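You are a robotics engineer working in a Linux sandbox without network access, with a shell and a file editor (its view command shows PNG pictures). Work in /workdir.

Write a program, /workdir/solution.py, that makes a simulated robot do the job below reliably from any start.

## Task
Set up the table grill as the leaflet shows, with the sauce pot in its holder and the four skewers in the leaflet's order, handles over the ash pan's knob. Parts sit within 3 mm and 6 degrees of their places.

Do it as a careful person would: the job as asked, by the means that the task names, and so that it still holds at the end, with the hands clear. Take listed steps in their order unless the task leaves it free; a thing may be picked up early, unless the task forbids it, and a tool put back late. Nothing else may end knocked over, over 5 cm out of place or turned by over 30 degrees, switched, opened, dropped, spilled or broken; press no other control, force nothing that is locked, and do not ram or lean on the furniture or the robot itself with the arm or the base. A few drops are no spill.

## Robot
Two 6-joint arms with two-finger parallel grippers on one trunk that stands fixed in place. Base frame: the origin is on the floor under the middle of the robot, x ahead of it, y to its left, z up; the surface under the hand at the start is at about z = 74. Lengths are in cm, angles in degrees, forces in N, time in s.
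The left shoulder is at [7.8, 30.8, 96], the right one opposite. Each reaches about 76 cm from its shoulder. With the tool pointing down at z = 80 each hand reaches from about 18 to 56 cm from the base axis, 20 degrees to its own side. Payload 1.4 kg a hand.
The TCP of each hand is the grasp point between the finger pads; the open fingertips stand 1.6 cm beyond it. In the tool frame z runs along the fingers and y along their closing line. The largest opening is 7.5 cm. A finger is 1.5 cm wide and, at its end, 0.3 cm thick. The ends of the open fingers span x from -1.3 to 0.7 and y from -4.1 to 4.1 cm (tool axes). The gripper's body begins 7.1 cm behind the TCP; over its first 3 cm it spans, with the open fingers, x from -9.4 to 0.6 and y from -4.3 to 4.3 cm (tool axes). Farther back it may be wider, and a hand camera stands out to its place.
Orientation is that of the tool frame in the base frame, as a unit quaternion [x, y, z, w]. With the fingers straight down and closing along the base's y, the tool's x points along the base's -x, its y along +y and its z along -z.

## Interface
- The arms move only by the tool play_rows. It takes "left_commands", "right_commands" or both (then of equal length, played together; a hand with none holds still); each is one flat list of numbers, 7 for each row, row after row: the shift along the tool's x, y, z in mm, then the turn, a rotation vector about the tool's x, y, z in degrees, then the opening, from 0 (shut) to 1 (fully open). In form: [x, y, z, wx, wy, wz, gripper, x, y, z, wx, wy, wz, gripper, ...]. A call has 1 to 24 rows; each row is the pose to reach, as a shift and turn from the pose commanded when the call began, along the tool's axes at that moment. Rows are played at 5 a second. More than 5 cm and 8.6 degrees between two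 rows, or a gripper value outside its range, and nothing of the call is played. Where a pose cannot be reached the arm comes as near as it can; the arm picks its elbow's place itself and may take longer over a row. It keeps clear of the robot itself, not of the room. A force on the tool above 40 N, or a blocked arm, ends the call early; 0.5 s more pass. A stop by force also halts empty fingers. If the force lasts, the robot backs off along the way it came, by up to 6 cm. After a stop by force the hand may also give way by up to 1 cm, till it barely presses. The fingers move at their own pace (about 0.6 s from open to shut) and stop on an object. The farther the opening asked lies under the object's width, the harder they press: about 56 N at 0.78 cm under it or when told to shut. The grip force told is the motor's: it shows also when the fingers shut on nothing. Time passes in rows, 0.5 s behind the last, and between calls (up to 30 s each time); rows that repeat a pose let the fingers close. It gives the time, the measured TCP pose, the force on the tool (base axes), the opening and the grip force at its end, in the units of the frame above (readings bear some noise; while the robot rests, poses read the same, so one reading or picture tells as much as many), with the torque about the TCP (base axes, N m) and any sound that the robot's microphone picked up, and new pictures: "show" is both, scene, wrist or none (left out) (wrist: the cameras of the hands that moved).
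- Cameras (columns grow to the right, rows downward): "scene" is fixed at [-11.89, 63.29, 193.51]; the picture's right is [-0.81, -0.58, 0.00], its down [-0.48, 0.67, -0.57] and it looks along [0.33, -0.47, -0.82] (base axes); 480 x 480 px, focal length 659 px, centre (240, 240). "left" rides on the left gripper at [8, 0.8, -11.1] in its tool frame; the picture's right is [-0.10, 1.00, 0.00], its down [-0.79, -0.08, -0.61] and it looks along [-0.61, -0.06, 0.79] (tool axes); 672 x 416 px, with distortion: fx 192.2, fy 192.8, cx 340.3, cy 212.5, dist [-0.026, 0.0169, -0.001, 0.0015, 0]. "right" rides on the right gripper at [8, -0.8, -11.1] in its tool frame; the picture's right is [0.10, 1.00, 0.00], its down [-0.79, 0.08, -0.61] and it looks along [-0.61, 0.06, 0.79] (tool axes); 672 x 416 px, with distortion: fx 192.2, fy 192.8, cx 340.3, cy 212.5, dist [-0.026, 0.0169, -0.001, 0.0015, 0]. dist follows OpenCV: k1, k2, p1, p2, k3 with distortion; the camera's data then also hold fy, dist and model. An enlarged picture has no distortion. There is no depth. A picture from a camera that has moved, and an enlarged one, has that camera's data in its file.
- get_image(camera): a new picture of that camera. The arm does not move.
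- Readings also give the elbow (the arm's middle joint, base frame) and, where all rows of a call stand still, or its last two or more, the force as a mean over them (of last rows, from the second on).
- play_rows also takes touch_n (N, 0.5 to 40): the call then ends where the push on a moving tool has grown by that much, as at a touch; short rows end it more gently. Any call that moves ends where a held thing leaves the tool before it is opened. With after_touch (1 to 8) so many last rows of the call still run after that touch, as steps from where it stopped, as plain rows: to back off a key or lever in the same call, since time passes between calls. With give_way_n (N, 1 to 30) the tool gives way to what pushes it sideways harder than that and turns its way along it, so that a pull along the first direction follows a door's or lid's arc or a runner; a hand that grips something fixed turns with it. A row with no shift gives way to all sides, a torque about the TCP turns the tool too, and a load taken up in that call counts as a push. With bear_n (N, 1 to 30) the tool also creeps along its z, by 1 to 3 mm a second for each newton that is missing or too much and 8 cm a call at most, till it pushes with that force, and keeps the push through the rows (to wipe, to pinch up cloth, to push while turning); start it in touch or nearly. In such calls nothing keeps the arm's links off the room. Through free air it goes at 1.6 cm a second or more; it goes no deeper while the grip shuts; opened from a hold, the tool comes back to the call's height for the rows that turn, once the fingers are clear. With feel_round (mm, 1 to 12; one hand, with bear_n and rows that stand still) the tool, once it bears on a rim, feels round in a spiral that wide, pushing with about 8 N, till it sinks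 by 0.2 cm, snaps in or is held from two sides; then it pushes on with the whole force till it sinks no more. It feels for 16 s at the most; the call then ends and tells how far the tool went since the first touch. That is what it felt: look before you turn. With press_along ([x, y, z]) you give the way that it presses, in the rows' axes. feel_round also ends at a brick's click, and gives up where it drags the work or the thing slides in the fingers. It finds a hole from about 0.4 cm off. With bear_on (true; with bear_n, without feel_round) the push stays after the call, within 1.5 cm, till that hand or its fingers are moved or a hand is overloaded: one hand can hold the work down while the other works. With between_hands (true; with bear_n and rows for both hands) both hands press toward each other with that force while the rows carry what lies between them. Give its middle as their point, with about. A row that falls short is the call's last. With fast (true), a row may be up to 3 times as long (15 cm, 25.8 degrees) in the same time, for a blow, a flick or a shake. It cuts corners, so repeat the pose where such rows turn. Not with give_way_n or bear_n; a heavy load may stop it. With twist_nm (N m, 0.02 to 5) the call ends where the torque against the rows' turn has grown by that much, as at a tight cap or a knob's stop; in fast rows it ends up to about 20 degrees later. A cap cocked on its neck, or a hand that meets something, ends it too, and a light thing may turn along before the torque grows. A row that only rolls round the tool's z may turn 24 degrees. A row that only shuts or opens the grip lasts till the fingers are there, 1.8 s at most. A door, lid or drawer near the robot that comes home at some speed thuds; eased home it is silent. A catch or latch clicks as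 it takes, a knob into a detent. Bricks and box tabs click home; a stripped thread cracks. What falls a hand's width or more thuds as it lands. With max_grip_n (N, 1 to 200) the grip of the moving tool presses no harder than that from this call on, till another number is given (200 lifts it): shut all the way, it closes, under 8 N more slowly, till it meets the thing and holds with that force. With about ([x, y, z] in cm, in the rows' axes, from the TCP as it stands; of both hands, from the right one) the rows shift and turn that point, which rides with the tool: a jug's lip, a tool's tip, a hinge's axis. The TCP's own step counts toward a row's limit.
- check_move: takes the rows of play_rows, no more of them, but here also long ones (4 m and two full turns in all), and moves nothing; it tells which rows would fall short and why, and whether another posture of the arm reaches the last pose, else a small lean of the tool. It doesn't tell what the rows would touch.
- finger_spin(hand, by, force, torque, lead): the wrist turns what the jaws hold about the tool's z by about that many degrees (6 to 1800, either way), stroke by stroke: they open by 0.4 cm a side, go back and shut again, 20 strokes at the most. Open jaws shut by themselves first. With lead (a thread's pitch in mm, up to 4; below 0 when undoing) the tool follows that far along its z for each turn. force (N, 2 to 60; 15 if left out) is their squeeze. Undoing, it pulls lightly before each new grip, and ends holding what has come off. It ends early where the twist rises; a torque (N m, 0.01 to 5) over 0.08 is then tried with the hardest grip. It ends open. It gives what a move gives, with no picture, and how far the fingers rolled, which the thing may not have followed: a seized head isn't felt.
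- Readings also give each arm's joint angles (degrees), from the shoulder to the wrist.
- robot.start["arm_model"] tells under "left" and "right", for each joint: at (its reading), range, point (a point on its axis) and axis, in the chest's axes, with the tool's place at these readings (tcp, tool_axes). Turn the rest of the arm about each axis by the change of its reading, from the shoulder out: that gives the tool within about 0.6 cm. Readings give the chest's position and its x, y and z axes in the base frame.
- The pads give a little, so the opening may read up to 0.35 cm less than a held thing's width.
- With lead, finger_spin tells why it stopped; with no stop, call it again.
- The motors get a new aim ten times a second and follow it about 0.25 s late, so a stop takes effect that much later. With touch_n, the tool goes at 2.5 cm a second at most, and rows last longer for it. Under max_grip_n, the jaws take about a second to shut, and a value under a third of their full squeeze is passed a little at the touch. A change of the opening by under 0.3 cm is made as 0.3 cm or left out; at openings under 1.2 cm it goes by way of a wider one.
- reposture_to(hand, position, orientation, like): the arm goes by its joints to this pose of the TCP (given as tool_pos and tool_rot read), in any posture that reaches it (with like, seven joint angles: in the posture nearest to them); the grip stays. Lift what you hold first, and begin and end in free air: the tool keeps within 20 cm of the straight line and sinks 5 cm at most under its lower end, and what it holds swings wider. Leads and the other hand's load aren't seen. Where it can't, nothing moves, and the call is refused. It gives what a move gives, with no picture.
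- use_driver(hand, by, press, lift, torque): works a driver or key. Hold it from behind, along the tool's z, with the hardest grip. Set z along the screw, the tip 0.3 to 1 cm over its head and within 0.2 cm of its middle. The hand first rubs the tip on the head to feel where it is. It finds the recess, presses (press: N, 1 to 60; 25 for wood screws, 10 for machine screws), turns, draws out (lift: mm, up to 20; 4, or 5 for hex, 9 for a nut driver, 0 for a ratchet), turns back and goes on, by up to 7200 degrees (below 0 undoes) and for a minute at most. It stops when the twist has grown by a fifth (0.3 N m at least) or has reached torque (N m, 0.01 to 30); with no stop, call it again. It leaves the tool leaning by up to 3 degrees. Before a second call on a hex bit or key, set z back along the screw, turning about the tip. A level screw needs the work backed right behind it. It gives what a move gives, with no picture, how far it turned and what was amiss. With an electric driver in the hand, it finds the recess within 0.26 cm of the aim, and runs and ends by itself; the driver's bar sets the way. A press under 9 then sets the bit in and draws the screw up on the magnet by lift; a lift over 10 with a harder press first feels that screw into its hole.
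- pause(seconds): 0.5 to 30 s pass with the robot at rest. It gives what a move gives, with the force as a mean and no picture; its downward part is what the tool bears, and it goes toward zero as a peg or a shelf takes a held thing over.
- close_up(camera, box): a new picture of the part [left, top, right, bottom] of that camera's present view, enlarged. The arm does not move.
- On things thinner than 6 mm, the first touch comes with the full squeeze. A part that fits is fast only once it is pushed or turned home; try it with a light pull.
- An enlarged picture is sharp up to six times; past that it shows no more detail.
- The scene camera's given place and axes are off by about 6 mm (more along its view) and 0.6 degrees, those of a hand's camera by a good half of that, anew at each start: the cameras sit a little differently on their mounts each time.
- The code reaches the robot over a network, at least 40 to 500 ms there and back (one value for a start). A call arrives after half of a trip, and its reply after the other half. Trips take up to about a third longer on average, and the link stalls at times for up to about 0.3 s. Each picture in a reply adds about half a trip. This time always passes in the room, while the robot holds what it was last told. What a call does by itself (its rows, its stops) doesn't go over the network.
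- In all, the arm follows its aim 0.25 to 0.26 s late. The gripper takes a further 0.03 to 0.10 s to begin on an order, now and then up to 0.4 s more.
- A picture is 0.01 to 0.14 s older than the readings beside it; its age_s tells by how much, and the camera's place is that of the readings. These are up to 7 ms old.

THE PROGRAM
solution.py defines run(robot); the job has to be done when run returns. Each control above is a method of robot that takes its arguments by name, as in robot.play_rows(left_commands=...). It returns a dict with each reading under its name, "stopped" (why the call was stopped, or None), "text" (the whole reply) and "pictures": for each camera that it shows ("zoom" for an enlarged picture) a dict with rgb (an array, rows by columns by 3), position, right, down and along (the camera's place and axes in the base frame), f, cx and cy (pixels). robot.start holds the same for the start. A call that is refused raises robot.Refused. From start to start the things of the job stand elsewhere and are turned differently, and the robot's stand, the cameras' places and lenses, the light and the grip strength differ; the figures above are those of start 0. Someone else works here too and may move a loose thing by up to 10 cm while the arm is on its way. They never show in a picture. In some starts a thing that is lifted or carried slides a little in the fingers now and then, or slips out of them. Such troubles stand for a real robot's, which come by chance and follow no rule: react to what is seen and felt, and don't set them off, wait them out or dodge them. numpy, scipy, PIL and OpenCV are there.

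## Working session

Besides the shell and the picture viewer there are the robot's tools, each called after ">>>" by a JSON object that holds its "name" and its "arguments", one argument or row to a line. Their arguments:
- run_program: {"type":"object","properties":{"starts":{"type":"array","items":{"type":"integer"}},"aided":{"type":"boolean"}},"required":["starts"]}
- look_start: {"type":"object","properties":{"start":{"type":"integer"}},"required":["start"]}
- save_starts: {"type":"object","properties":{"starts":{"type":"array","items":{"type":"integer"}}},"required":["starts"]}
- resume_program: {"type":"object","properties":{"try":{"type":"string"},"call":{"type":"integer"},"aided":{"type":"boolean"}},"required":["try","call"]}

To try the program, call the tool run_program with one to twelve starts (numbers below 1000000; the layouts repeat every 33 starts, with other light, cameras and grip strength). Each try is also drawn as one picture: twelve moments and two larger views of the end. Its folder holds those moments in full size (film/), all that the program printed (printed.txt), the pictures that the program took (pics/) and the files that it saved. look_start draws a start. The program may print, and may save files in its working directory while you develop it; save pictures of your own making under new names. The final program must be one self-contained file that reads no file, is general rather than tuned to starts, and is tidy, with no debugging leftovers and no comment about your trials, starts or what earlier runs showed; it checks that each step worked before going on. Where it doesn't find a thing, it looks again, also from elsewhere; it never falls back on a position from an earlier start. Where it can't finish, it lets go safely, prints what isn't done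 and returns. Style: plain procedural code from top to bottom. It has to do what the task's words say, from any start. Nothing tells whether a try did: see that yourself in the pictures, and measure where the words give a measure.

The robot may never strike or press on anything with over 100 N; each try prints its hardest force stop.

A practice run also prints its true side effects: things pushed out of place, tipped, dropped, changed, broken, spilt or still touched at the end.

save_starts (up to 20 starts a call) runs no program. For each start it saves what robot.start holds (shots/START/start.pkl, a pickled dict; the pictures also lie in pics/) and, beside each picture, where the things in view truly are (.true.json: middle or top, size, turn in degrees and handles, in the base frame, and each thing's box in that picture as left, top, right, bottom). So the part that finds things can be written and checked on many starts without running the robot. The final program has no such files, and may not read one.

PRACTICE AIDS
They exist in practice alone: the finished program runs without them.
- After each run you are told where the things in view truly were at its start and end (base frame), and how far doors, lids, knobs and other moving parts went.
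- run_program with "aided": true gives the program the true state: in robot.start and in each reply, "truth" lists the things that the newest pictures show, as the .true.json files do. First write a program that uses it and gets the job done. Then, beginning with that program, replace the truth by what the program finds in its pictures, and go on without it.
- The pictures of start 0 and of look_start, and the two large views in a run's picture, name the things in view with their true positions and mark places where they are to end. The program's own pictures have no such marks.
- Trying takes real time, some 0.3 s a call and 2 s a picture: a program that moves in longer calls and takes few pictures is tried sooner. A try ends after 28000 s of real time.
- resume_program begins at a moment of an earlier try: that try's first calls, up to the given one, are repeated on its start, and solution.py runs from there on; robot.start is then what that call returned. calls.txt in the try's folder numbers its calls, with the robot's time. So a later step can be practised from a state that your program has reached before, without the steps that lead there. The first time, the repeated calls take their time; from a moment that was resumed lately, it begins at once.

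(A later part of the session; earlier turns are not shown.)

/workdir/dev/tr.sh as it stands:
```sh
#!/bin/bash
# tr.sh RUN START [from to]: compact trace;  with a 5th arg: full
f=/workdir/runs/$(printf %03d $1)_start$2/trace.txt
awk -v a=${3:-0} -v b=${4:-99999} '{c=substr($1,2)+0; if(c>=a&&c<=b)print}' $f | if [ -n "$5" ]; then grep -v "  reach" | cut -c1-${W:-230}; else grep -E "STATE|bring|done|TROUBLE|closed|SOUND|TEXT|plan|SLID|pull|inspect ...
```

```bash
cd /workdir/dev; ./tr.sh 22 24 | grep -v STATE | head -14; W=190 ./tr.sh 22 14 25 60 f | grep -v register;  for s in 0 2; do grep -E " drag " ../runs/022_start$s/trace.txt | sed -E 's/\[([0-9]+) [0-9]+ [0-9]+\] //; s/ +/ /g' | cut -c1-130; done
```

```text
[24 52 89] plan 7 [ 42.23   9.64  74.     0.     0.   -48.48] [('ash pan', 'left')]
[34 109 120] TROUBLE the ash pan is not seen where it was
[36 118 129] plan 21 [  42.22    1.7    74.     -0.     -0.   -148.18] []
[50 161 160] closed grill 0.39 [-0.09  0.03 -0.03 -0.07 -0.04  0.1 ]
[81 247 256] done ash pan None
[81 247 258] plan 9 [  44.57    6.32   74.     -0.     -0.   -142.06] []
[98 299 298] closed grill 0.39 [ 0.14 -0.07  0.24  0.02  0.34  0.1 ]
[120 358 373] done ash pan None
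[120 358 374] plan 1 [  44.42    6.51   74.     -0.     -0.   -141.99] []
[120 358 374] bring ash pan 1.98 left 7 True
[135 402 409] closed ash pan 3.54 [ 0.04  0.02 -0.15 -0.14 -0.19 -0.1 ]
[138 409 419] TEXT ['stopped in row 6 (left hand): the held thing left the tool; the commanded pose is now the measured one']
[138 411 419] TROUBLE the left arm was stopped: stopped in row 6 (left hand): the held thing left the tool; the commanded pose is now the measured one
[146 431 438] plan 1 [  44.45    6.47   74.     -0.     -0.   -142.07] []
[25 52 36] mount right [ 0.18  0.17  0.02 -0.   -0.    0.  ] {'tips': (np.float64(0.4920883388147362), np.float64(4841.140364996661))}
[25 52 41]   locate grill share 0.85 colour 0.78 length 3203 [ 57.34 -15.5   74.  ] 88
[25 52 41]   locate grill share 0.76 colour 0.81 length 3174 [ 57.48 -15.67  74.  ] -92
[25 52 41]   locate grill share 0.85 colour 0.78 length 3200 [ 57.68 -14.37  74.  ] 89
[25 52 41]   locate grill share 0.76 colour 0.82 length 3178 [ 57.35 -15.53  74.  ] -92
[25 52 46]   locate grill share 0.85 colour 0.75 length 3432 [ 58.55 -15.67  74.  ] 87
[25 52 46]   locate grill share 0.69 colour 0.79 length 3911 [ 58.49 -15.64  74.  ] -93
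[25 52 46]   locate grill share 0.44 colour 0.63 length 3386 [ 64.98 -20.4   74.  ] -1
[25 52 46]   locate grill share 0.69 colour 0.79 length 3913 [ 58.53 -15.65  74.  ] -93
[25 52 52]   locate ash pan share 0.79 colour 0.62 length 6353 [47.29 18.41 74.  ] -75
[25 52 52]   locate ash pan share 0.79 colour 0.62 length 6359 [47.41 18.35 74.  ] -75
[25 52 53]   locate ash pan share 0.55 colour 0.57 length 6639 [59.64 21.94 74.  ] 105
[25 52 56]   locate rail stand share 0.79 colour 0.72 length 3018 [53.71 35.73 74.  ] 176
[25 52 56]   locate rail stand share 0.79 colour 0.74 length 3019 [53.69 35.73 74.  ] -4
[25 52 56]   locate rail stand share 0.70 colour 0.73 length 2964 [54.66 35.66 74.  ] -4
[25 52 61]   locate skewer rest share 0.67 colour 0.34 length 5672 [ 46.1  -43.07  74.01] -80
[25 52 61]   locate skewer rest share 0.64 colour 0.31 length 5679 [ 46.04 -42.74  74.  ] 100
[25 52 62]   locate skewer rest share 0.31 colour 0.33 length 7083 [ 40.83 -37.78  74.  ] 6
[25 52 65]   locate grate share 0.78 colour 0.71 length 5393 [76.96 14.63 74.  ] 86
[25 52 65]   locate grate share 0.14 colour 0.67 length 12854 [ 29.6  -22.19  74.  ] 90
[25 52 66]   locate grate share 0.14 colour 0.70 length 12836 [ 29.7  -24.92  74.  ] 90
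[25 52 68]   locate pot share 0.86 colour 0.79 length 1166 [ 45.31 -18.09  74.  ] 11
[25 52 68]   locate pot share 0.86 colour 0.79 length 1167 [ 45.32 -18.1   74.  ] -7
[25 52 68]   locate pot share 0.86 colour 0.79 length 1166 [ 45.42 -18.3   74.  ] -5
[25 52 71]   locate leaflet share 0.93 colour 0.71 length 898 [ 86.52 -35.05  74.  ] -99
[25 52 71]   locate leaflet share 0.67 colour 0.66 length 877 [ 86.89 -29.69  74.  ] -99
[25 52 71]   locate leaflet share 0.53 colour 0.67 length 953 [ 84.75 -38.63  74.  ] -101
[25 52 72]   locate first rail share 0.76 colour 0.50 length 2567 [53.53 33.36 74.47] -5
[25 52 72]   locate first rail share 0.75 colour 0.50 length 2267 [53.84 37.72 74.46] -5
[25 52 73]   locate second rail share 0.82 colour 0.50 length 2023 [53.86 37.77 74.47] -5
[25 52 74]   locate sausage share 0.68 colour 0.61 length 1524 [ 46.34 -45.51  77.3 ] -81
[25 52 74]   locate sausage share 0.47 colour 0.00 length 1702 [ 46.47 -45.56  77.29] 99
[25 52 75]   locate maize share 0.69 colour 0.42 length 1858 [ 44.79 -35.97  77.28] -81
[25 52 75]   locate maize share 0.61 colour 0.00 length 1816 [ 44.79 -35.92  77.28] 99
[25 52 76]   locate pepper share 0.62 colour 0.60 length 2344 [ 47.21 -50.15  77.3 ] -80
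[25 52 76]   locate pepper share 0.52 colour 0.00 length 2535 [ 47.2  -50.14  77.3 ] 100
[25 52 77]   locate cheese share 0.79 colour 0.58 length 1952 [ 45.75 -40.75  77.28] -80
[25 52 78]   locate cheese share 0.68 colour 0.00 length 1959 [ 45.8  -40.75  77.27] 99
[25 52 78] order (np.float64(0.937011677144019), ('sausage', 'maize', 'pepper', 'cheese'))
[25 52 78] order (np.float64(0.7669144123390218), ('sausage', 'maize', 'pepper', 'cheese'))
[25 52 79] STATE ash pan
[25 52 85] plan 18 [ 45.91  -7.42  74.     0.     0.   -70.89] [('pot', 'right')]
[30 90 105] look 1 r corr 0.51 1.1 *pot 0.82/1337 
[33 96 109] look 2 r corr 0.08 0.0 *pot 0.73/1469 
[33 96 109] home pot None 3.60 [0.06 0.07]
[36 102 114] look 3 r corr 0.06 0.2 *pot 0.77/1641 
[36 102 114] home pot None 0 [0.66 0.94]
[36 102 114] TROUBLE the fingers do not get round the pot
[38 109 118] STATE ash pan
[38 109 122] plan 18 [ 46.08  -7.47  74.     0.     0.   -70.92] [('pot', 'right')]
[43 124 134] look 4 r corr 0.21 0.2 *pot 0.75/1329 
[47 133 141] look 5 r corr 0.02 0.0 *pot 0.71/1487 
[47 133 141] home pot None 3.60 [0.16 0.14]
[50 139 146] look 6 r corr 0.04 0.1 *pot 0.83/1702 
[50 139 146] home pot None 0 [0.23 0.13]
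[53 143 150] look 7 r corr 0.03 0.1 *pot 0.84/1694 
[53 143 150] home pot None 0 [0.09 0.05]
[54 146 152] closed pot 4.76 [-0.05 -0.06  0.06  0.1  -0.12  0.09]
[60 160 170] look 8 r corr 0.27 0.3 *pot 0.86/1223 
drag 0 [-0.27 -0.08 -0.04 -0.07 -0. 5.83] lag [ 0.41 0.11 0.01 -0.25 1.92 -5.85] -0.20 [-1.6, -0.4, 0.2]
drag 1 [-0.31 0.09 0.01 0.24 0. 1.52] lag [ 0.25 0.08 -0.01 -0.03 1.27 -7.39] -1.77 [-1.9, -0.5, -0.7]
drag 2 [-1.15 1.47 -0.12 1.31 -0.1 0.23] lag [-0.8 -1.04 0.01 1.23 -1.4 -7.31] 0.11 [5.0, 0.2, 0.8]
drag 3 [ 0.18 1.16 -0.14 1.94 -0.09 -5.03] lag [-1.36 -2.12 0.06 2.06 -2.92 -2.37] 2.58 [3.7, -6.6, 0.4]
drag 4 [ 0.63 0.53 -0.03 2.17 -0.07 -2.93] lag [-1.1 -2.67 -0.01 2.39 -1.87 0.61] 2.27 [6.9, -6.2, -0.2]
drag 5 [ 0.87 0.52 -0.21 2.62 -0.25 0.68] lag [-0.42 -2.74 -0. 2.41 0.05 -0.54] -0.37 [5.7, -6.2, -0.9]
drag 6 [ 1.15 0.23 -0.04 3.53 -0.01 -0.04] lag [ 0.75 -2.87 -0.02 3.32 3.6 -0.25] -1.27 [5.1, -5.9, -0.2]
drag 7 [ 1.14 0.28 -0.05 3.5 -0.01 0.14] lag [ 1.92 -3.18 -0.08 3.32 6.02 -0.24] -3.92 [5.0, -5.5, 0.0]
drag 8 [ 1.05 -0.15 0.03 3.81 -0.23 0.41] lag [ 2.87 -3.15 -0.15 3.78 8.05 -0.36] -3.62 [1.8, -8.4, 0.6]
drag 9 [ 0.68 -0.4 0.01 3.37 -0. 0.36] lag [ 3.61 -2.81 -0.26 3.31 9.87 -0.58] -3.42 [-0.3, -9.1, -0.3]
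drag 0 [-0.16 -0.09 -0.04 -0.03 -0. 6.82] lag [-0.57 -0.11 0.11 -0.14 -1.3 -6.97] -0.15 [-1.7, -0.5, -1.0]
drag 1 [-0.44 0.29 -0.03 0.01 0. 0.32] lag [-0.12 0.11 0.11 -0.14 -0.87 -7.28] 1.42 [-3.8, -1.0, 0.0]
drag 2 [-0.06 -0.7 -0.02 -0.08 0.11 -0.61] lag [-0.06 -0.61 0.17 0.38 -0.19 -6.29] 0.00 [-0.5, -2.1, -1.1]
drag 3 [-0.32 -0.11 -0.04 -0.26 0. 0.2 ] lag [ 0.22 -0.74 0.18 0.61 0.43 -6.48] -0.16 [-3.7, -2.7, 0.8]
drag 4 [ 1.45 0.39 -0.1 0.09 -0. -2.04] lag [-0.95 -0.23 0.28 0.09 -2.44 -4.47] -0.69 [1.1, -2.3, -0.3]
drag 5 [ 1.89 0.01 -0.05 0.15 0.44 -2.83] lag [-2.37 -0.03 0.28 -0.08 -5.09 -1.94] 2.70 [5.5, -4.4, 0.4]
drag 6 [ 1.88 0.1 -0.01 0.34 -0.01 -2.41] lag [-3.96 0.15 0.15 -0.41 -8.26 0.47] 3.63 [3.6, -7.8, -0.2]
drag 7 [ 0.54 1.51 0.15 2.55 -0.03 -1.48] lag [-4.33 1.38 0.19 -2.68 -9.68 1.85] 4.27 [7.3, -6.8, 0.0]
drag 8 [-0.15 0.23 -0.1 2.59 0.14 -0.85] lag [-3.88 1.66 0.22 -3.29 -8.89 2.57] 2.72 [6.3, -5.6, -0.9]
```

```bash
cd /workdir; ls; wc -l src/*; cat src/j_work.py
```

```text
dev
pics
runs
shots
solution.py
src
start0
view
    75 src/a_geo.py
    80 src/b_shape.py
   117 src/c_things.py
   214 src/d_fit.py
    92 src/e_arm.py
   307 src/f_see.py
   330 src/g_plan.py
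   117 src/h_move.py
   242 src/i_look.py
   261 src/j_work.py
   169 src/z_run.py
  2004 total
# ---------------------------------------------------------------- taking things and letting them go

def goal(job, hand, base, T, rise=0.0):
    """The tool's pose that brings its load, or the empty tool, above the pose T on a base thing (None for the table)."""
    load = held_by(job, hand)
    return shift(0, 0, rise) @ (where(job, base) @ T if base else T) @ (inv(job.place[load]) if load else np.eye(4))


def home_in(job, hand, base, T, rise, within, tries=3):
    """Move to that goal, then look and correct. within and the result: the miss sideways and in height."""
    for _ in range(tries):
        reach(job, hand, goal(job, hand, base, T, rise), np.array(within) * 0.8, 3)
        blocked = miss(job, hand, goal(job, hand, base, T, rise))[1] > 0.7
        watch(job, hand, [name for name in (base, held_by(job, hand)) if name])
        left = miss(job, hand, goal(job, hand, base, T, rise))
        TRACE('home', base, held_by(job, hand), rise, left)
        if np.all(left < within) or blocked:
            break
    return left


def watch(job, hand, focus):
    """Look, and make sure that the things in focus are where they should be."""
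    seen = look(job, hand, focus)
    for name in focus:
        if name not in seen and job.on[name] != hand:
            raise RuntimeError(f"the {name} is not seen where it was")


def close_on(job, hand, name, grasp):
    job.opening[hand], job.grasp[hand], job.attempt = grasp["opening"], grasp, (name, hand, grasp["number"])
    go(job, hand, goal(job, hand, name, grasp["pose"], 7))
    watch(job, hand, [name])
    home_in(job, hand, name, grasp["pose"], 3.6, (0.4, 0.7), 2)
    if home_in(job, hand, name, grasp["pose"], 0, (0.22, 0.35)).max() > 0.7:
        raise RuntimeError(f"the fingers do not get round the {name}")
    off = to_six(inv(tool_pose(job, hand)) @ where(job, name) @ grasp["pose"])
    width = set_fingers(job, hand, 0, 18 if name == "pot" else 60)
    TRACE('closed', name, width, off)
    if not grasp["width"] - 0.5 < width < grasp["width"] + 0.35:
        set_fingers(job, hand, grasp["opening"])
        raise RuntimeError(f"the fingers did not get the {name}")
    put(job, name, hand, from_six(off * [1, 0, 1, 0, 1, 0]) @ inv(grasp["pose"]))
    job.handled.add(name)


def pick(job, hand, name, grasp):
    if job.on[name] != hand:
        close_on(job, hand, name, grasp)
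        glide(job, hand, shift(0, 0, 3.5) @ tool_pose(job, hand), 0.25)


def let_go(job, hand, base, T):
    """Open the fingers, with the load at the pose T on a base thing, and draw the hand up."""
    name = held_by(job, hand)
    put(job, name, base, T)
    job.unsure.add(name)
    set_fingers(job, hand, job.grasp[hand]["release"])
    glide(job, hand, shift(0, 0, 4.5) @ tool_pose(job, hand), 0.4)
    set_fingers(job, hand, 7.5)
    if name not in look(job, hand, [name, base] if base else [name]) and job.on[name] == base:
        lose(job, name)


def set_down(job, hand, spot):
    go(job, hand, goal(job, hand, None, spot, 6))
    watch(job, hand, [held_by(job, hand)])
    home_in(job, hand, None, spot, 1.2, (0.7, 0.6), 2)
    glide(job, hand, goal(job, hand, None, spot, -0.4))
    let_go(job, hand, None, spot)


# ---------------------------------------------------------------- the parts into their places

ENTRY = {"grate": 4.6, "pot": 0.9, **dict.fromkeys(RAILS, 2.25), **dict.fromkeys(FOODS, 1.6)}


def look_from_beside(job, hand, seat, rise):
    """Hold the load beside the grill, where it does not hide it, and look."""
    tools = np.array([goal(job, hand, "grill", shift(0, y, 0) @ seat, rise) for y in (-11, 11, -7, 7, 0)])
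    cameras = carry(inv(where(job, "grill")), (tools @ job.mount[hand])[:, :3, 3])
    costs = np.minimum(reach_cost(job, hand, tools, 0), 20) + np.abs(cameras[:, 1]) / 8 + [0, 0, 2, 2, 5]
    go(job, hand, tools[np.argmin(costs + 50 * (headroom(job, hand, tools, 2.4) < 2))])
    watch(job, hand, ["grill", held_by(job, hand)])


def lower_into(job, hand, base, seat):
    """Bring the load down into its seat: over the opening, a little way in, and then home."""
    name = held_by(job, hand)
    if name == "grate":
        look_from_beside(job, hand, seat, ENTRY[name] + 3.5)
    else:
        go(job, hand, goal(job, hand, base, seat, ENTRY[name] + 4))
        watch(job, hand, [base, name])
    for _ in range(4):
        home_in(job, hand, base, seat, ENTRY[name] + 1.0, (0.2, 0.5))
        entered = home_in(job, hand, base, seat, max(ENTRY[name] - 1.0, 0), (0.5, 0.55), 1)[1] < 0.55
        if entered and (name == "pot" or home_in(job, hand, base, seat, 0.35, (0.3 if name in RAILS else 0.15, 0.35))[1] < 0.6):
            glide(job, hand, goal(job, hand, base, seat, -0.25), 0.15)
            return let_go(job, hand, base, seat)
    raise RuntimeError(f"the {name} does not go into its place")


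def slide_in_pan(job, hand, seat):
    """Feed the ash pan into its slot till it lies there by itself; where its edge catches, try a little higher or lower."""
    before = shift(0, -PAN_START, 0) @ seat
    go(job, hand, goal(job, hand, "grill", before, 10))
    watch(job, hand, ["grill", "ash pan"])
    home_in(job, hand, "grill", before, 2.5, (0.7, 0.9), 2)
    for rise in (0.4, 0.65, 0.15, 0.5):
        home_in(job, hand, "grill", before, rise, (0.3, 0.2), 4)
        if all(home_in(job, hand, "grill", shift(0, -out, 0) @ seat, rise, (0.5, 0.45), 2)[0] < 0.7 for out in (10.8, PAN_STOP)):
            glide(job, hand, goal(job, hand, "grill", shift(0, -PAN_STOP, 0) @ seat, -0.1))
            return let_go(job, hand, "grill", shift(0, -PAN_STOP, 0) @ seat)
        glide(job, hand, goal(job, hand, "grill", shift(0, -0.8, 0) @ before, 0.4))
        watch(job, hand, ["grill", "ash pan"])
    raise RuntimeError("the ash pan does not go into its slot")


def push_pan(job):
    """Push the ash pan home by its knob, with the fingers shut."""
    out = -6.5 - job.place["ash pan"][1, 3]
    pushes = np.array([pinch((0, -10.3, 2.8), heading, tilt) for heading in (0, 180) for tilt in (0, 12, 24, 35)])
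    grill, grids = where(job, "grill"), surroundings(standing(job, ["ash pan"]))
    costs = [sum(reach_cost(job, hand, grill @ shift(0, -y, 0) @ pushes) + crowding(grids, grill @ shift(0, -y, 0) @ pushes, 0)
                 for y in (0, out + 1.5)) + np.tile([0, 0.3, 0.6, 0.9], 2) for hand in SIDE]
    cost, hand, k = cheapest(np.array(costs))
    if not np.isfinite(cost):
        raise RuntimeError("the ash pan's knob is out of reach")
    job.opening[hand] = 0
    go(job, hand, goal(job, hand, "grill", shift(0, -out - 1.5, 0) @ pushes[k], 6))
    watch(job, hand, ["grill", "ash pan"])
    home_in(job, hand, "grill", shift(0, -out - 1.5, 0) @ pushes[k], 0, (0.5, 0.35), 2)
    for beyond in (0.5, 1.1, 1.8):
        glide(job, hand, goal(job, hand, "grill", shift(0, beyond, 0) @ pushes[k]), 0.25)
        lag = (inv(where(job, "grill")) @ tool_pose(job, hand))[1, 3] - pushes[k][1, 3]
        job.place["ash pan"] = shift(0, -6.5 + min(lag, 0), 1.4)
        job.unsure.add("ash pan")
        seen = look(job, hand, ["grill", "ash pan"])
        TRACE('push', beyond, lag, to_six(job.place["ash pan"]))
        if "ash pan" in seen and job.place["ash pan"][1, 3] > -6.62:
            break
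    glide(job, hand, goal(job, hand, "grill", shift(0, -1.5, 0) @ pushes[k]))
    if "ash pan" not in seen:
        lose(job, "ash pan")


def misplacement(job, name):
    """How far a part on the grill is from its nearest seat: along the grill's axes in cm, and in degrees."""
    T, middle = job.place[name], SHAPES[name]["middle"] * (name not in FOODS)
    seats = [seat @ spin(2, yaw_of(inv(seat) @ T)) for seat in seats_for(job, name)] if name == "pot" else seats_for(job, name)
    return min((np.r_[carry(T, middle) - carry(seat, middle), gap(seat, T)[1]] for seat in seats), key=lambda off: np.linalg.norm(off * [1, 1, 1, 0.05]))


def seated(job, name):
    """Whether a part is in its place; the limits are tight in the directions in which its seat does not hold it."""
    if job.on.get(name) != "grill" or name in job.lost:
        return False
    limits = {"ash pan": (1, 0.17, 1, 5), "grate": (0.2, 0.2, 0.35, 3), "pot": (0.4, 0.4, 0.4, 6)}.get(name, (0.45, 0.17 if name in FOODS else 0.5, 0.4, 6))
    return np.all(np.abs(misplacement(job, name)) < np.maximum(limits, 0.15 + 0.05 * job.placings[name]))


# ---------------------------------------------------------------- dragging the grill, and a grate that lies too far away

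def level_grill(job, hand):
    """The pinched grill stays flat while the fingers swing on its wall. Enter that, and return their swing in degrees."""
    true, known, first = (np.degrees(np.arctan2(up[0], -up[2])) for up in
                          (tool_pose(job, hand)[2], job.place["grill"][:, 2], job.grasp[hand]["pose"][2]))
    job.place["grill"] = spin(1, known - true) @ job.place["grill"]
    return first - true


def drag_grill(job, way):
    """Pull the grill by a wall along as much of its way as one grasp allows. The command leads by what the soft arm lags."""
    total = np.cumsum(grasp_costs(job, "grill", way, surroundings(standing(job, ["grill"]))) + job.setbacks["grill"][..., None], 2)
    steps = np.isfinite(total).sum(2)
    mean = np.take_along_axis(total, np.maximum(steps - 1, 0)[..., None], 2)[..., 0] / np.maximum(steps, 1)
    _, hand, k = cheapest(np.where(steps > 1, mean + 0.5 * (len(way) - steps) + 2 * (steps < len(way)), np.inf))
    count = steps[list(SIDE).index(hand), k]
    if count < 2:
        raise RuntimeError("the grill is out of reach")
    close_on(job, hand, "grill", GRASPS["grill"][k])
    for n, T in enumerate([*way[1:count], *[way[count - 1]] * 4]):
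        swing, reading = level_grill(job, hand), read_pose(job.reply, hand)
        if n >= count - 1 and np.all(np.array(gap(T, resting(where(job, "grill")))) < (0.8, 3)):
            break
        target = T @ inv(resting(where(job, "grill"))) @ tool_pose(job, hand) @ spin(1, 0.7 * swing)
        step = aim_for(job, hand, target) @ inv(reading)
        if gap(job.aim[hand], reading)[0] > 7:
            break
        glide_to_aim(job, hand, step @ job.aim[hand], 0.5)
        level_grill(job, hand)
        if n % 3 == 2:
            look(job, hand, ["grill"])
        TRACE('drag', n, to_six(inv(T) @ where(job, "grill")), 'lag', to_six(inv(job.aim[hand]) @ read_pose(job.reply, hand)), swing, job.reply[hand + "_force"])
    glide_to_aim(job, hand, read_pose(job.reply, hand), 0.5)
    level_grill(job, hand)
    look(job, hand, ["grill"])
    let_go(job, hand, None, resting(where(job, "grill")))
    if np.all(np.array(gap(way[0], where(job, "grill"))) < (0.7, 3)):
        raise RuntimeError("the grill does not move")


def ready_grill(job):
    """Bring the grill toward where its slot is free and all its places are within reach. Returns whether that was needed."""
    plan = grill_plan(job)
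    if plan is None:
        raise RuntimeError("there is no room to work at the grill")
    way, moves = plan
    job.chores += len(way) > 1 or len(moves) > 0
    TRACE('plan', len(way), to_six(way[-1]), [m[:2] for m in moves])
    for name, hand, grasp, spot in moves:
        pick(job, hand, name, grasp)
        set_down(job, hand, spot)
    if len(way) > 1:
        drag_grill(job, way)
    return len(way) > 1 or len(moves) > 0


def grate_pull(job):
    """The best way to draw the grate nearer: the hand, its pose with a fingertip on the table between two bars, and the pull."""
    here, others = where(job, "grate"), standing(job, ["grate"])
    clear, grids, best = distances(relief(others) > TABLE + 0.1), surroundings(others), (np.inf,)
    gaps = carry(here, [(1.805 * k, y, 0) for k in range(-5, 6) for y in (-3.6, 3.6)])
    leans = [(30, 0), (38, 0), (45, 0), (50, -45), (50, 45)]
    for hand in SIDE:
        hooks = np.array([aimed(hand, p, tilt, roll) for tilt, roll in leans for p in gaps])
        tips = spread_out(hooks, finger_points(0))
        arms = np.tile(gaps, (len(leans), 1)) - here[:3, 3]
        hooks[:, :3, 3] += here[:3, 3] + arms - tips[np.arange(len(tips)), tips[..., 2].argmin(1)]
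        hooking = reach_cost(job, hand, hooks, 3) + crowding(grids, shift(0, 0, 0.3) @ hooks, 0) + np.repeat([0, 0.1, 0.5, 2, 2], len(gaps))
        for heading in np.arange(120, 241, 10) if np.isfinite(hooking).any() else ():
            toward = spin(2, heading)[:3, 0]
            way = np.array([shift(*toward * d) @ here for d in np.arange(2, 15.0, 2)])
            room = np.minimum.accumulate(under(clear, spread_out(way, footprint("grate"))).min(1))
            lifting = np.minimum(grasp_costs(job, "grate", way, grids).min((0, 1)), np.hypot(way[:, 0, 3] - 6, np.abs(way[:, 1, 3]) - 30) / 4)
            costs = np.where(room > 1, lifting + np.maximum(5 - room, 0) / 2 + np.arange(len(room)) / 12, np.inf)
            pull = way[costs.argmin(), :3, 3] - here[:3, 3]
            ends = shift(*pull + 0.3 * UP) @ hooks
            total = (costs.min() + hooking + reach_cost(job, hand, ends, 3) + crowding(grids, ends, 0)
                     + np.abs(np.cross(arms, toward)[:, 2]) / 2 - arms @ toward / 10)
            best = min(best, (total.min(), hand, hooks[total.argmin()], pull), key=lambda option: option[0])
    if len(best) == 1:
        raise RuntimeError("the grate is out of reach")
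    TRACE('pull', best[0], best[1], to_six(inv(here) @ best[2]), best[3])
    return best[1:]


def draw_grate(job):
    """Draw the grate nearer with the tips of the shut fingers between its bars."""
    hand, hook, pull = grate_pull(job)
    hook, job.opening[hand] = inv(where(job, "grate")) @ hook, 0
    go(job, hand, goal(job, hand, "grate", hook, 5))
    watch(job, hand, ["grate"])
    home_in(job, hand, "grate", hook, 1.5, (0.45, 0.4), 2)
    start = goal(job, hand, "grate", hook)
    glide(job, hand, shift(0, 0, -0.6) @ start)
    glide(job, hand, shift(*pull + unit(pull) * 1.2 - 0.6 * UP) @ start, 0.3)
    glide(job, hand, shift(0, 0, 6) @ tool_pose(job, hand), 0.5)
    job.place["grate"] = shift(*pull) @ where(job, "grate")
    lose(job, "grate")
```

```bash
cd /workdir; cat src/z_run.py; cat src/h_move.py
```

```text
# ---------------------------------------------------------------- the job, step by step

THINGS = ("grill", "ash pan", "rail stand", "skewer rest", "grate", "pot", "leaflet", *RAILS, *FOODS)


def new_job(robot):
    start = robot.start
    job = SimpleNamespace(robot=robot, reply=start, on={}, place={}, lost=set(), unsure=set(), handled=set(), grasp={}, wood={},
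                          last_seen_at={}, views=[], travelled=True, attempt=None, order=None, table=None, chores=0, checked=False)
    job.placings = dict.fromkeys(PARTS, 0)
    job.setbacks = {name: np.zeros((2, len(grasps))) for name, grasps in GRASPS.items()}
    job.aim = {hand: read_pose(start, hand) for hand in SIDE}
    job.opening = {hand: 7.5 for hand in SIDE}
    job.error = {hand: np.zeros(12) for hand in SIDE}
    job.doubt = {hand: np.diag(ERROR_AT_FIRST ** 2) for hand in SIDE}
    start = {**start, "pictures": start.get("pictures") if start["t"] < 1 else {h: robot.get_image(camera=h)["pictures"][h] for h in SIDE}}  # TRACE
    job.mount = {hand: inv(job.aim[hand]) @ given_pose(start["pictures"][hand]) for hand in SIDE}
    job.lens = {hand: {"f": shot["f"], "centre": np.array([shot["cx"], shot["cy"]]), "size": np.array(shot["rgb"].shape[1::-1])}
                for hand, shot in start["pictures"].items()}
    TRACE_START(job)
    return job


def find_all(job):
    """Find every thing, the part of the table that they surely have under them, and the skewers' order."""
    for sideways in (26, 14, 36):
        job.views = job.views or survey(job, sideways)
    if not job.views:
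        raise RuntimeError("the grill is not to be found")
    for name in THINGS:
        if name not in job.place:
            search(job, name)
    corners = np.vstack([carry(where(job, name), SHAPES[name]["corners"]) for name in job.place if name not in ("leaflet", *FOODS)])
    job.table = corners[:, 0].min() - 2, corners[:, 0].max(), corners[:, 1].min() - 2, corners[:, 1].max() + 2
    job.order = read_order(job, job.views)
    job.views = []  # TRACE


def bring(job, name):
    """Take a part one step further toward its place."""
    if name == "ash pan" and job.on[name] == "grill":
        return push_pan(job)
    if name == "ash pan" and job.on[name] is None and ready_grill(job):
        return None
    cost, hand, grasp, seat, spot = route(job, name)
    TRACE('bring', name, cost, hand, grasp["number"], spot is None)
    if np.isfinite(cost):
        pick(job, hand, name, grasp)
        if seat is None:
            return set_down(job, hand, spot)
        return slide_in_pan(job, hand, seat) if name == "ash pan" else lower_into(job, hand, "grill", seat)
    if name == "grate" and job.on[name] is None and not np.isfinite(lifting_costs(job, name, ["grill"]).min()):
        return draw_grate(job)
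    if job.on[name] in SIDE or not ready_grill(job):
        raise RuntimeError(f"the {name} cannot be brought to its place")
    return None


def inspect(job):
    """Look over the finished grill, so that a part that was disturbed after its placing is noticed."""
    doubted = ["ash pan", "pot", *FOODS]
    job.unsure.update(doubted)
    for turn in range(3):
        hand, T = viewpoint(job, carry(where(job, "grill"), (0, -3, 9)), turn)
        go(job, hand, T)
        seen = look(job, hand, ["grill", *doubted])
        doubted = [name for name in doubted if name not in seen]
        if set(doubted) <= {"ash pan"}:
            break
    for name in set(doubted) - {"ash pan"}:
        lose(job, name)
    for name in PARTS:
        job.placings[name] += 1
    TRACE('inspected', [(name, misplacement(job, name)) for name in PARTS if job.on[name] == "grill"])
    job.checked = True


def next_step(job):
    """Do the next thing that the job needs. Returns whether there was one."""
    if job.order is None:
        find_all(job)
    name = next((name for name in PARTS if not seated(job, name)), None)
    TRACE_STATE(job, name)
    needed = ("grill", "rail stand", "skewer rest", *PARTS) if name == "ash pan" else ("grill", job.on.get(name), name)
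    lost = [thing for thing in needed if thing in job.lost]
    if lost:
        search(job, lost[0])
    elif name:
        job.checked = False
        bring(job, name)
        job.placings[name] += job.on[name] == "grill"
        TRACE('done', name, misplacement(job, name) if job.on[name] == "grill" else None)
    elif not job.checked:
        inspect(job)
    else:
        return False
    return True


def put_away(job, hand):
    """Set the hand's load down in a safe place: a rail in its stand, anything else on the table."""
    name = held_by(job, hand)
    if name in RAILS:
        seats = seats_on(job, name, "rail stand")
        costs = reach_cost(job, hand, np.array([goal(job, hand, "rail stand", seat) for seat in seats]))
        return lower_into(job, hand, "rail stand", seats[costs.argmin()])
    cost, _, _, spot = parking(job, name, np.zeros(job.setbacks[name].shape + (1,)))
    if not np.isfinite(cost):
        raise RuntimeError(f"there is no room to set the {name} down")
    return set_down(job, hand, spot)


def recover(job):
    """After a setback: mark the grasp that was tried, let the grill go, draw both hands up and put a troublesome load down."""
    if job.attempt:
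        name, hand, number = job.attempt
        job.setbacks[name][list(SIDE).index(hand), number] += 2
    for hand in SIDE:
        if held_by(job, hand) == "grill":
            let_go(job, hand, None, resting(where(job, "grill")))
        if tool_pose(job, hand)[2, 3] < TABLE + 20:
            glide(job, hand, shift(0, 0, 5) @ tool_pose(job, hand), 0.4)
        if held_by(job, hand) and not job.attempt:
            put_away(job, hand)


def clear_hand(job, hand):
    """Leave a hand empty and out of the way; a load that finds no better place is lowered till it rests on something."""
    if held_by(job, hand) and not tried(job, put_away, hand) and held_by(job, hand):
        tried(job, play, hand, between(job.aim[hand], shift(0, 0, TABLE + 1 - job.aim[hand][2, 3]) @ job.aim[hand], 0.5, 5), touch_n=8)
        if held_by(job, hand):
            lose(job, held_by(job, hand))
        set_fingers(job, hand, 5.5)
    stand_aside(job, hand)


def tried(job, action, *arguments, **options):
    """Run an action and tell whether it went through; a setback is printed."""
    try:
        action(job, *arguments, **options)
    except (RuntimeError, job.robot.Refused) as setback:
        print("Setback:", setback)
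        TRACE('TROUBLE', setback)
        return False
    return True


def work(job):
    while job.steps_left > 0:
        job.attempt, job.steps_left = None, job.steps_left - 1
        if not next_step(job):
            return


def run(robot):
    job = new_job(robot)
    job.steps_left = 45
    TRACE_RESUME(job)
    for _ in range(TROUBLES):
        if tried(job, work):
            break
        tried(job, recover)
    for hand in sorted(SIDE, key=lambda hand: held_by(job, hand) is None):
        tried(job, clear_hand, hand)
    undone = [name for name in PARTS if job.order is None or not seated(job, name)]
    print("Not in place: " + ", ".join(undone) if undone else "The grill is set up.")


TROUBLES = 5
# ---------------------------------------------------------------- moving the arms
#
# job.aim[hand] is the pose last commanded. The joints stick within a band round their command; rocking the command across
# that band, by FRICTION degrees either way, makes them follow its middle.

FRICTION = np.array([0.45, 1.2, -1.0, -0.85, 0.62, 0.6])


def held_by(job, hand):
    return next((name for name in job.on if job.on[name] == hand), None)


def play(job, hand, aims, **options):
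    """Command these poses, one row each; a call that is stopped raises RuntimeError."""
    for first in range(0, len(aims), 24):
        batch = aims[first:first + 24]
        rows = [np.r_[to_six(inv(job.aim[hand]) @ T) * [10, 10, 10, 1, 1, 1], job.opening[hand] / 7.5] for T in batch]
        job.reply = job.robot.play_rows(**{hand + "_commands": np.ravel(rows).tolist()}, **options)
        job.aim[hand] = read_pose(job.reply, hand) if "out of reach" in job.reply["text"] else batch[-1]
        if job.reply["stopped"]:
            job.aim[hand], load = read_pose(job.reply, hand), held_by(job, hand)
            if load and "left the tool" in job.reply["stopped"]:
                lose(job, load)
            raise RuntimeError(f"the {hand} arm was stopped: {job.reply['stopped']}")


def aim_for(job, hand, T):
    """The command that brings the tool truly to this pose, or near it within the joints' limits."""
    return tool_at(hand, np.clip(joints_to(job, hand, T), LOW + 2, HIGH - 2))


def between(A, B, pace, turn):
    distance, angle = gap(A, B)
    count = int(max(distance / pace, angle / turn)) + 1
    return [blend(A, B, (k + 1) / count) for k in range(count)]


def rocked(hand, aims, sizes):
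    signs = np.where(np.arange(len(aims)) % 4 < 2, 1.0, -1.0)
    band = FRICTION * [1, max(np.hypot(aims[-1][0, 3] - 6, aims[-1][1, 3] - 30 * SIDE[hand]) / 44, 1), 1, 1, 1, 1]
    return [tool_at(hand, joints_for(hand, T) + sign * size * band) for T, sign, size in zip(aims, signs, sizes)] + aims[-1:]


def settle(job, hand):
    """Bring a hand in free air to rest in the middle of its joints' bands."""
    play(job, hand, rocked(hand, [job.aim[hand]] * 14, np.linspace(1.7, 0.9, 14)))
    job.aim[hand] = read_pose(job.reply, hand)


def glide_to_aim(job, hand, aim, pace=0.3):
    path = between(job.aim[hand], aim, pace, 3 * pace)
    play(job, hand, rocked(hand, path + [aim] * 12, np.r_[np.full(len(path), 1.25), np.linspace(1.5, 0.9, 12)]))


def glide(job, hand, T, pace=0.3):
    """Move the tool slowly and exactly along a straight line to a true pose."""
    glide_to_aim(job, hand, aim_for(job, hand, T), pace)


def miss(job, hand, T):
    """How far the ends of the load, or the fingertips, are from where this pose of the tool has them: sideways and in height."""
    load, points = held_by(job, hand), np.array([(1.0, 1, 0), (1, -1, 0), (-1, 1, 0), (-1, -1, 0)]) * 3
    if load:
        points = carry(job.place[load], SHAPES[load]["middle"] + points * np.ptp(SHAPES[load]["corners"], axis=0) / 7)
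    off = carry(tool_pose(job, hand), points) - carry(T, points)
    return np.array([np.linalg.norm(off[:, :2], axis=1).max(), np.abs(off[:, 2]).max()])


def reach(job, hand, T, within, tries=4):
    """Glide to a true pose and take up what the joints lag behind, unless something holds the hand back."""
    for turn in range(tries):
        glide(job, hand, T, 0.5 if gap(tool_pose(job, hand), T)[0] > 3 else 0.3)
        lag = gap(job.aim[hand], read_pose(job.reply, hand))[0]
        TRACE('  reach', miss(job, hand, T), read_pose(job.reply, hand)[:3, 3] - job.aim[hand][:3, 3])
        if np.all(miss(job, hand, T) < within) or lag > 0.9:
            break
        job.aim[hand] = blend(job.aim[hand], read_pose(job.reply, hand), 0.7 if turn == 0 else 0.5)


def set_fingers(job, hand, opening, force=60):
    job.opening[hand] = opening
    play(job, hand, [job.aim[hand]] * 3, max_grip_n=force)
    return job.reply[hand + "_opening"]


def headroom(job, hand, tools, margin):
    """For each pose of the tool, how high the hand and its load are over what stands within a margin of them."""
    load = held_by(job, hand)
    points = spread_out(tools, np.vstack([BODY, finger_points(7.5)] + ([carry(job.place[load], SKIN[load])] if load else [])))
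    return (points[..., 2] - under(relief(standing(job), margin), points)).min(1)


def travel(job, hand, T):
    """Take the hand and what it holds to a true pose, over everything that stands in the way."""
    a, b = joints_to(job, hand, tool_pose(job, hand)), joints_to(job, hand, T)
    path = np.array([corrected(hand, job.error[hand], q) for q in np.linspace(a, b, int(np.abs(b - a).max() / 2.5) + 2)])
    lifts = np.maximum(3.5 - headroom(job, hand, path, 2.4), 0)
    lifts = np.minimum(np.maximum.accumulate(lifts), np.maximum.accumulate(lifts[::-1])[::-1])
    lifts = np.max([lifts, np.r_[lifts[1:], 0], np.r_[0, lifts[:-1]]], 0)
    aims = [job.aim[hand]]
    for k, P in enumerate([shift(0, 0, lift) @ P for lift, P in zip(lifts, path)] + [T]):
        aims += between(aims[-1], aim_for(job, hand, P), 2.0 if k in (0, len(path)) else 3.5, 6.0)
        aims += aims[-1:] * 2 * (k in (0, len(path) - 1))
    job.travelled = True
    play(job, hand, aims[1:])


def stand_aside(job, hand):
    T = aimed(hand, (22, 50 * SIDE[hand], 100))
    if gap(tool_pose(job, hand), T)[0] > 6:
        travel(job, hand, T)


def go(job, hand, T):
    stand_aside(job, OTHER[hand])
    travel(job, hand, T)
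    settle(job, hand)
```

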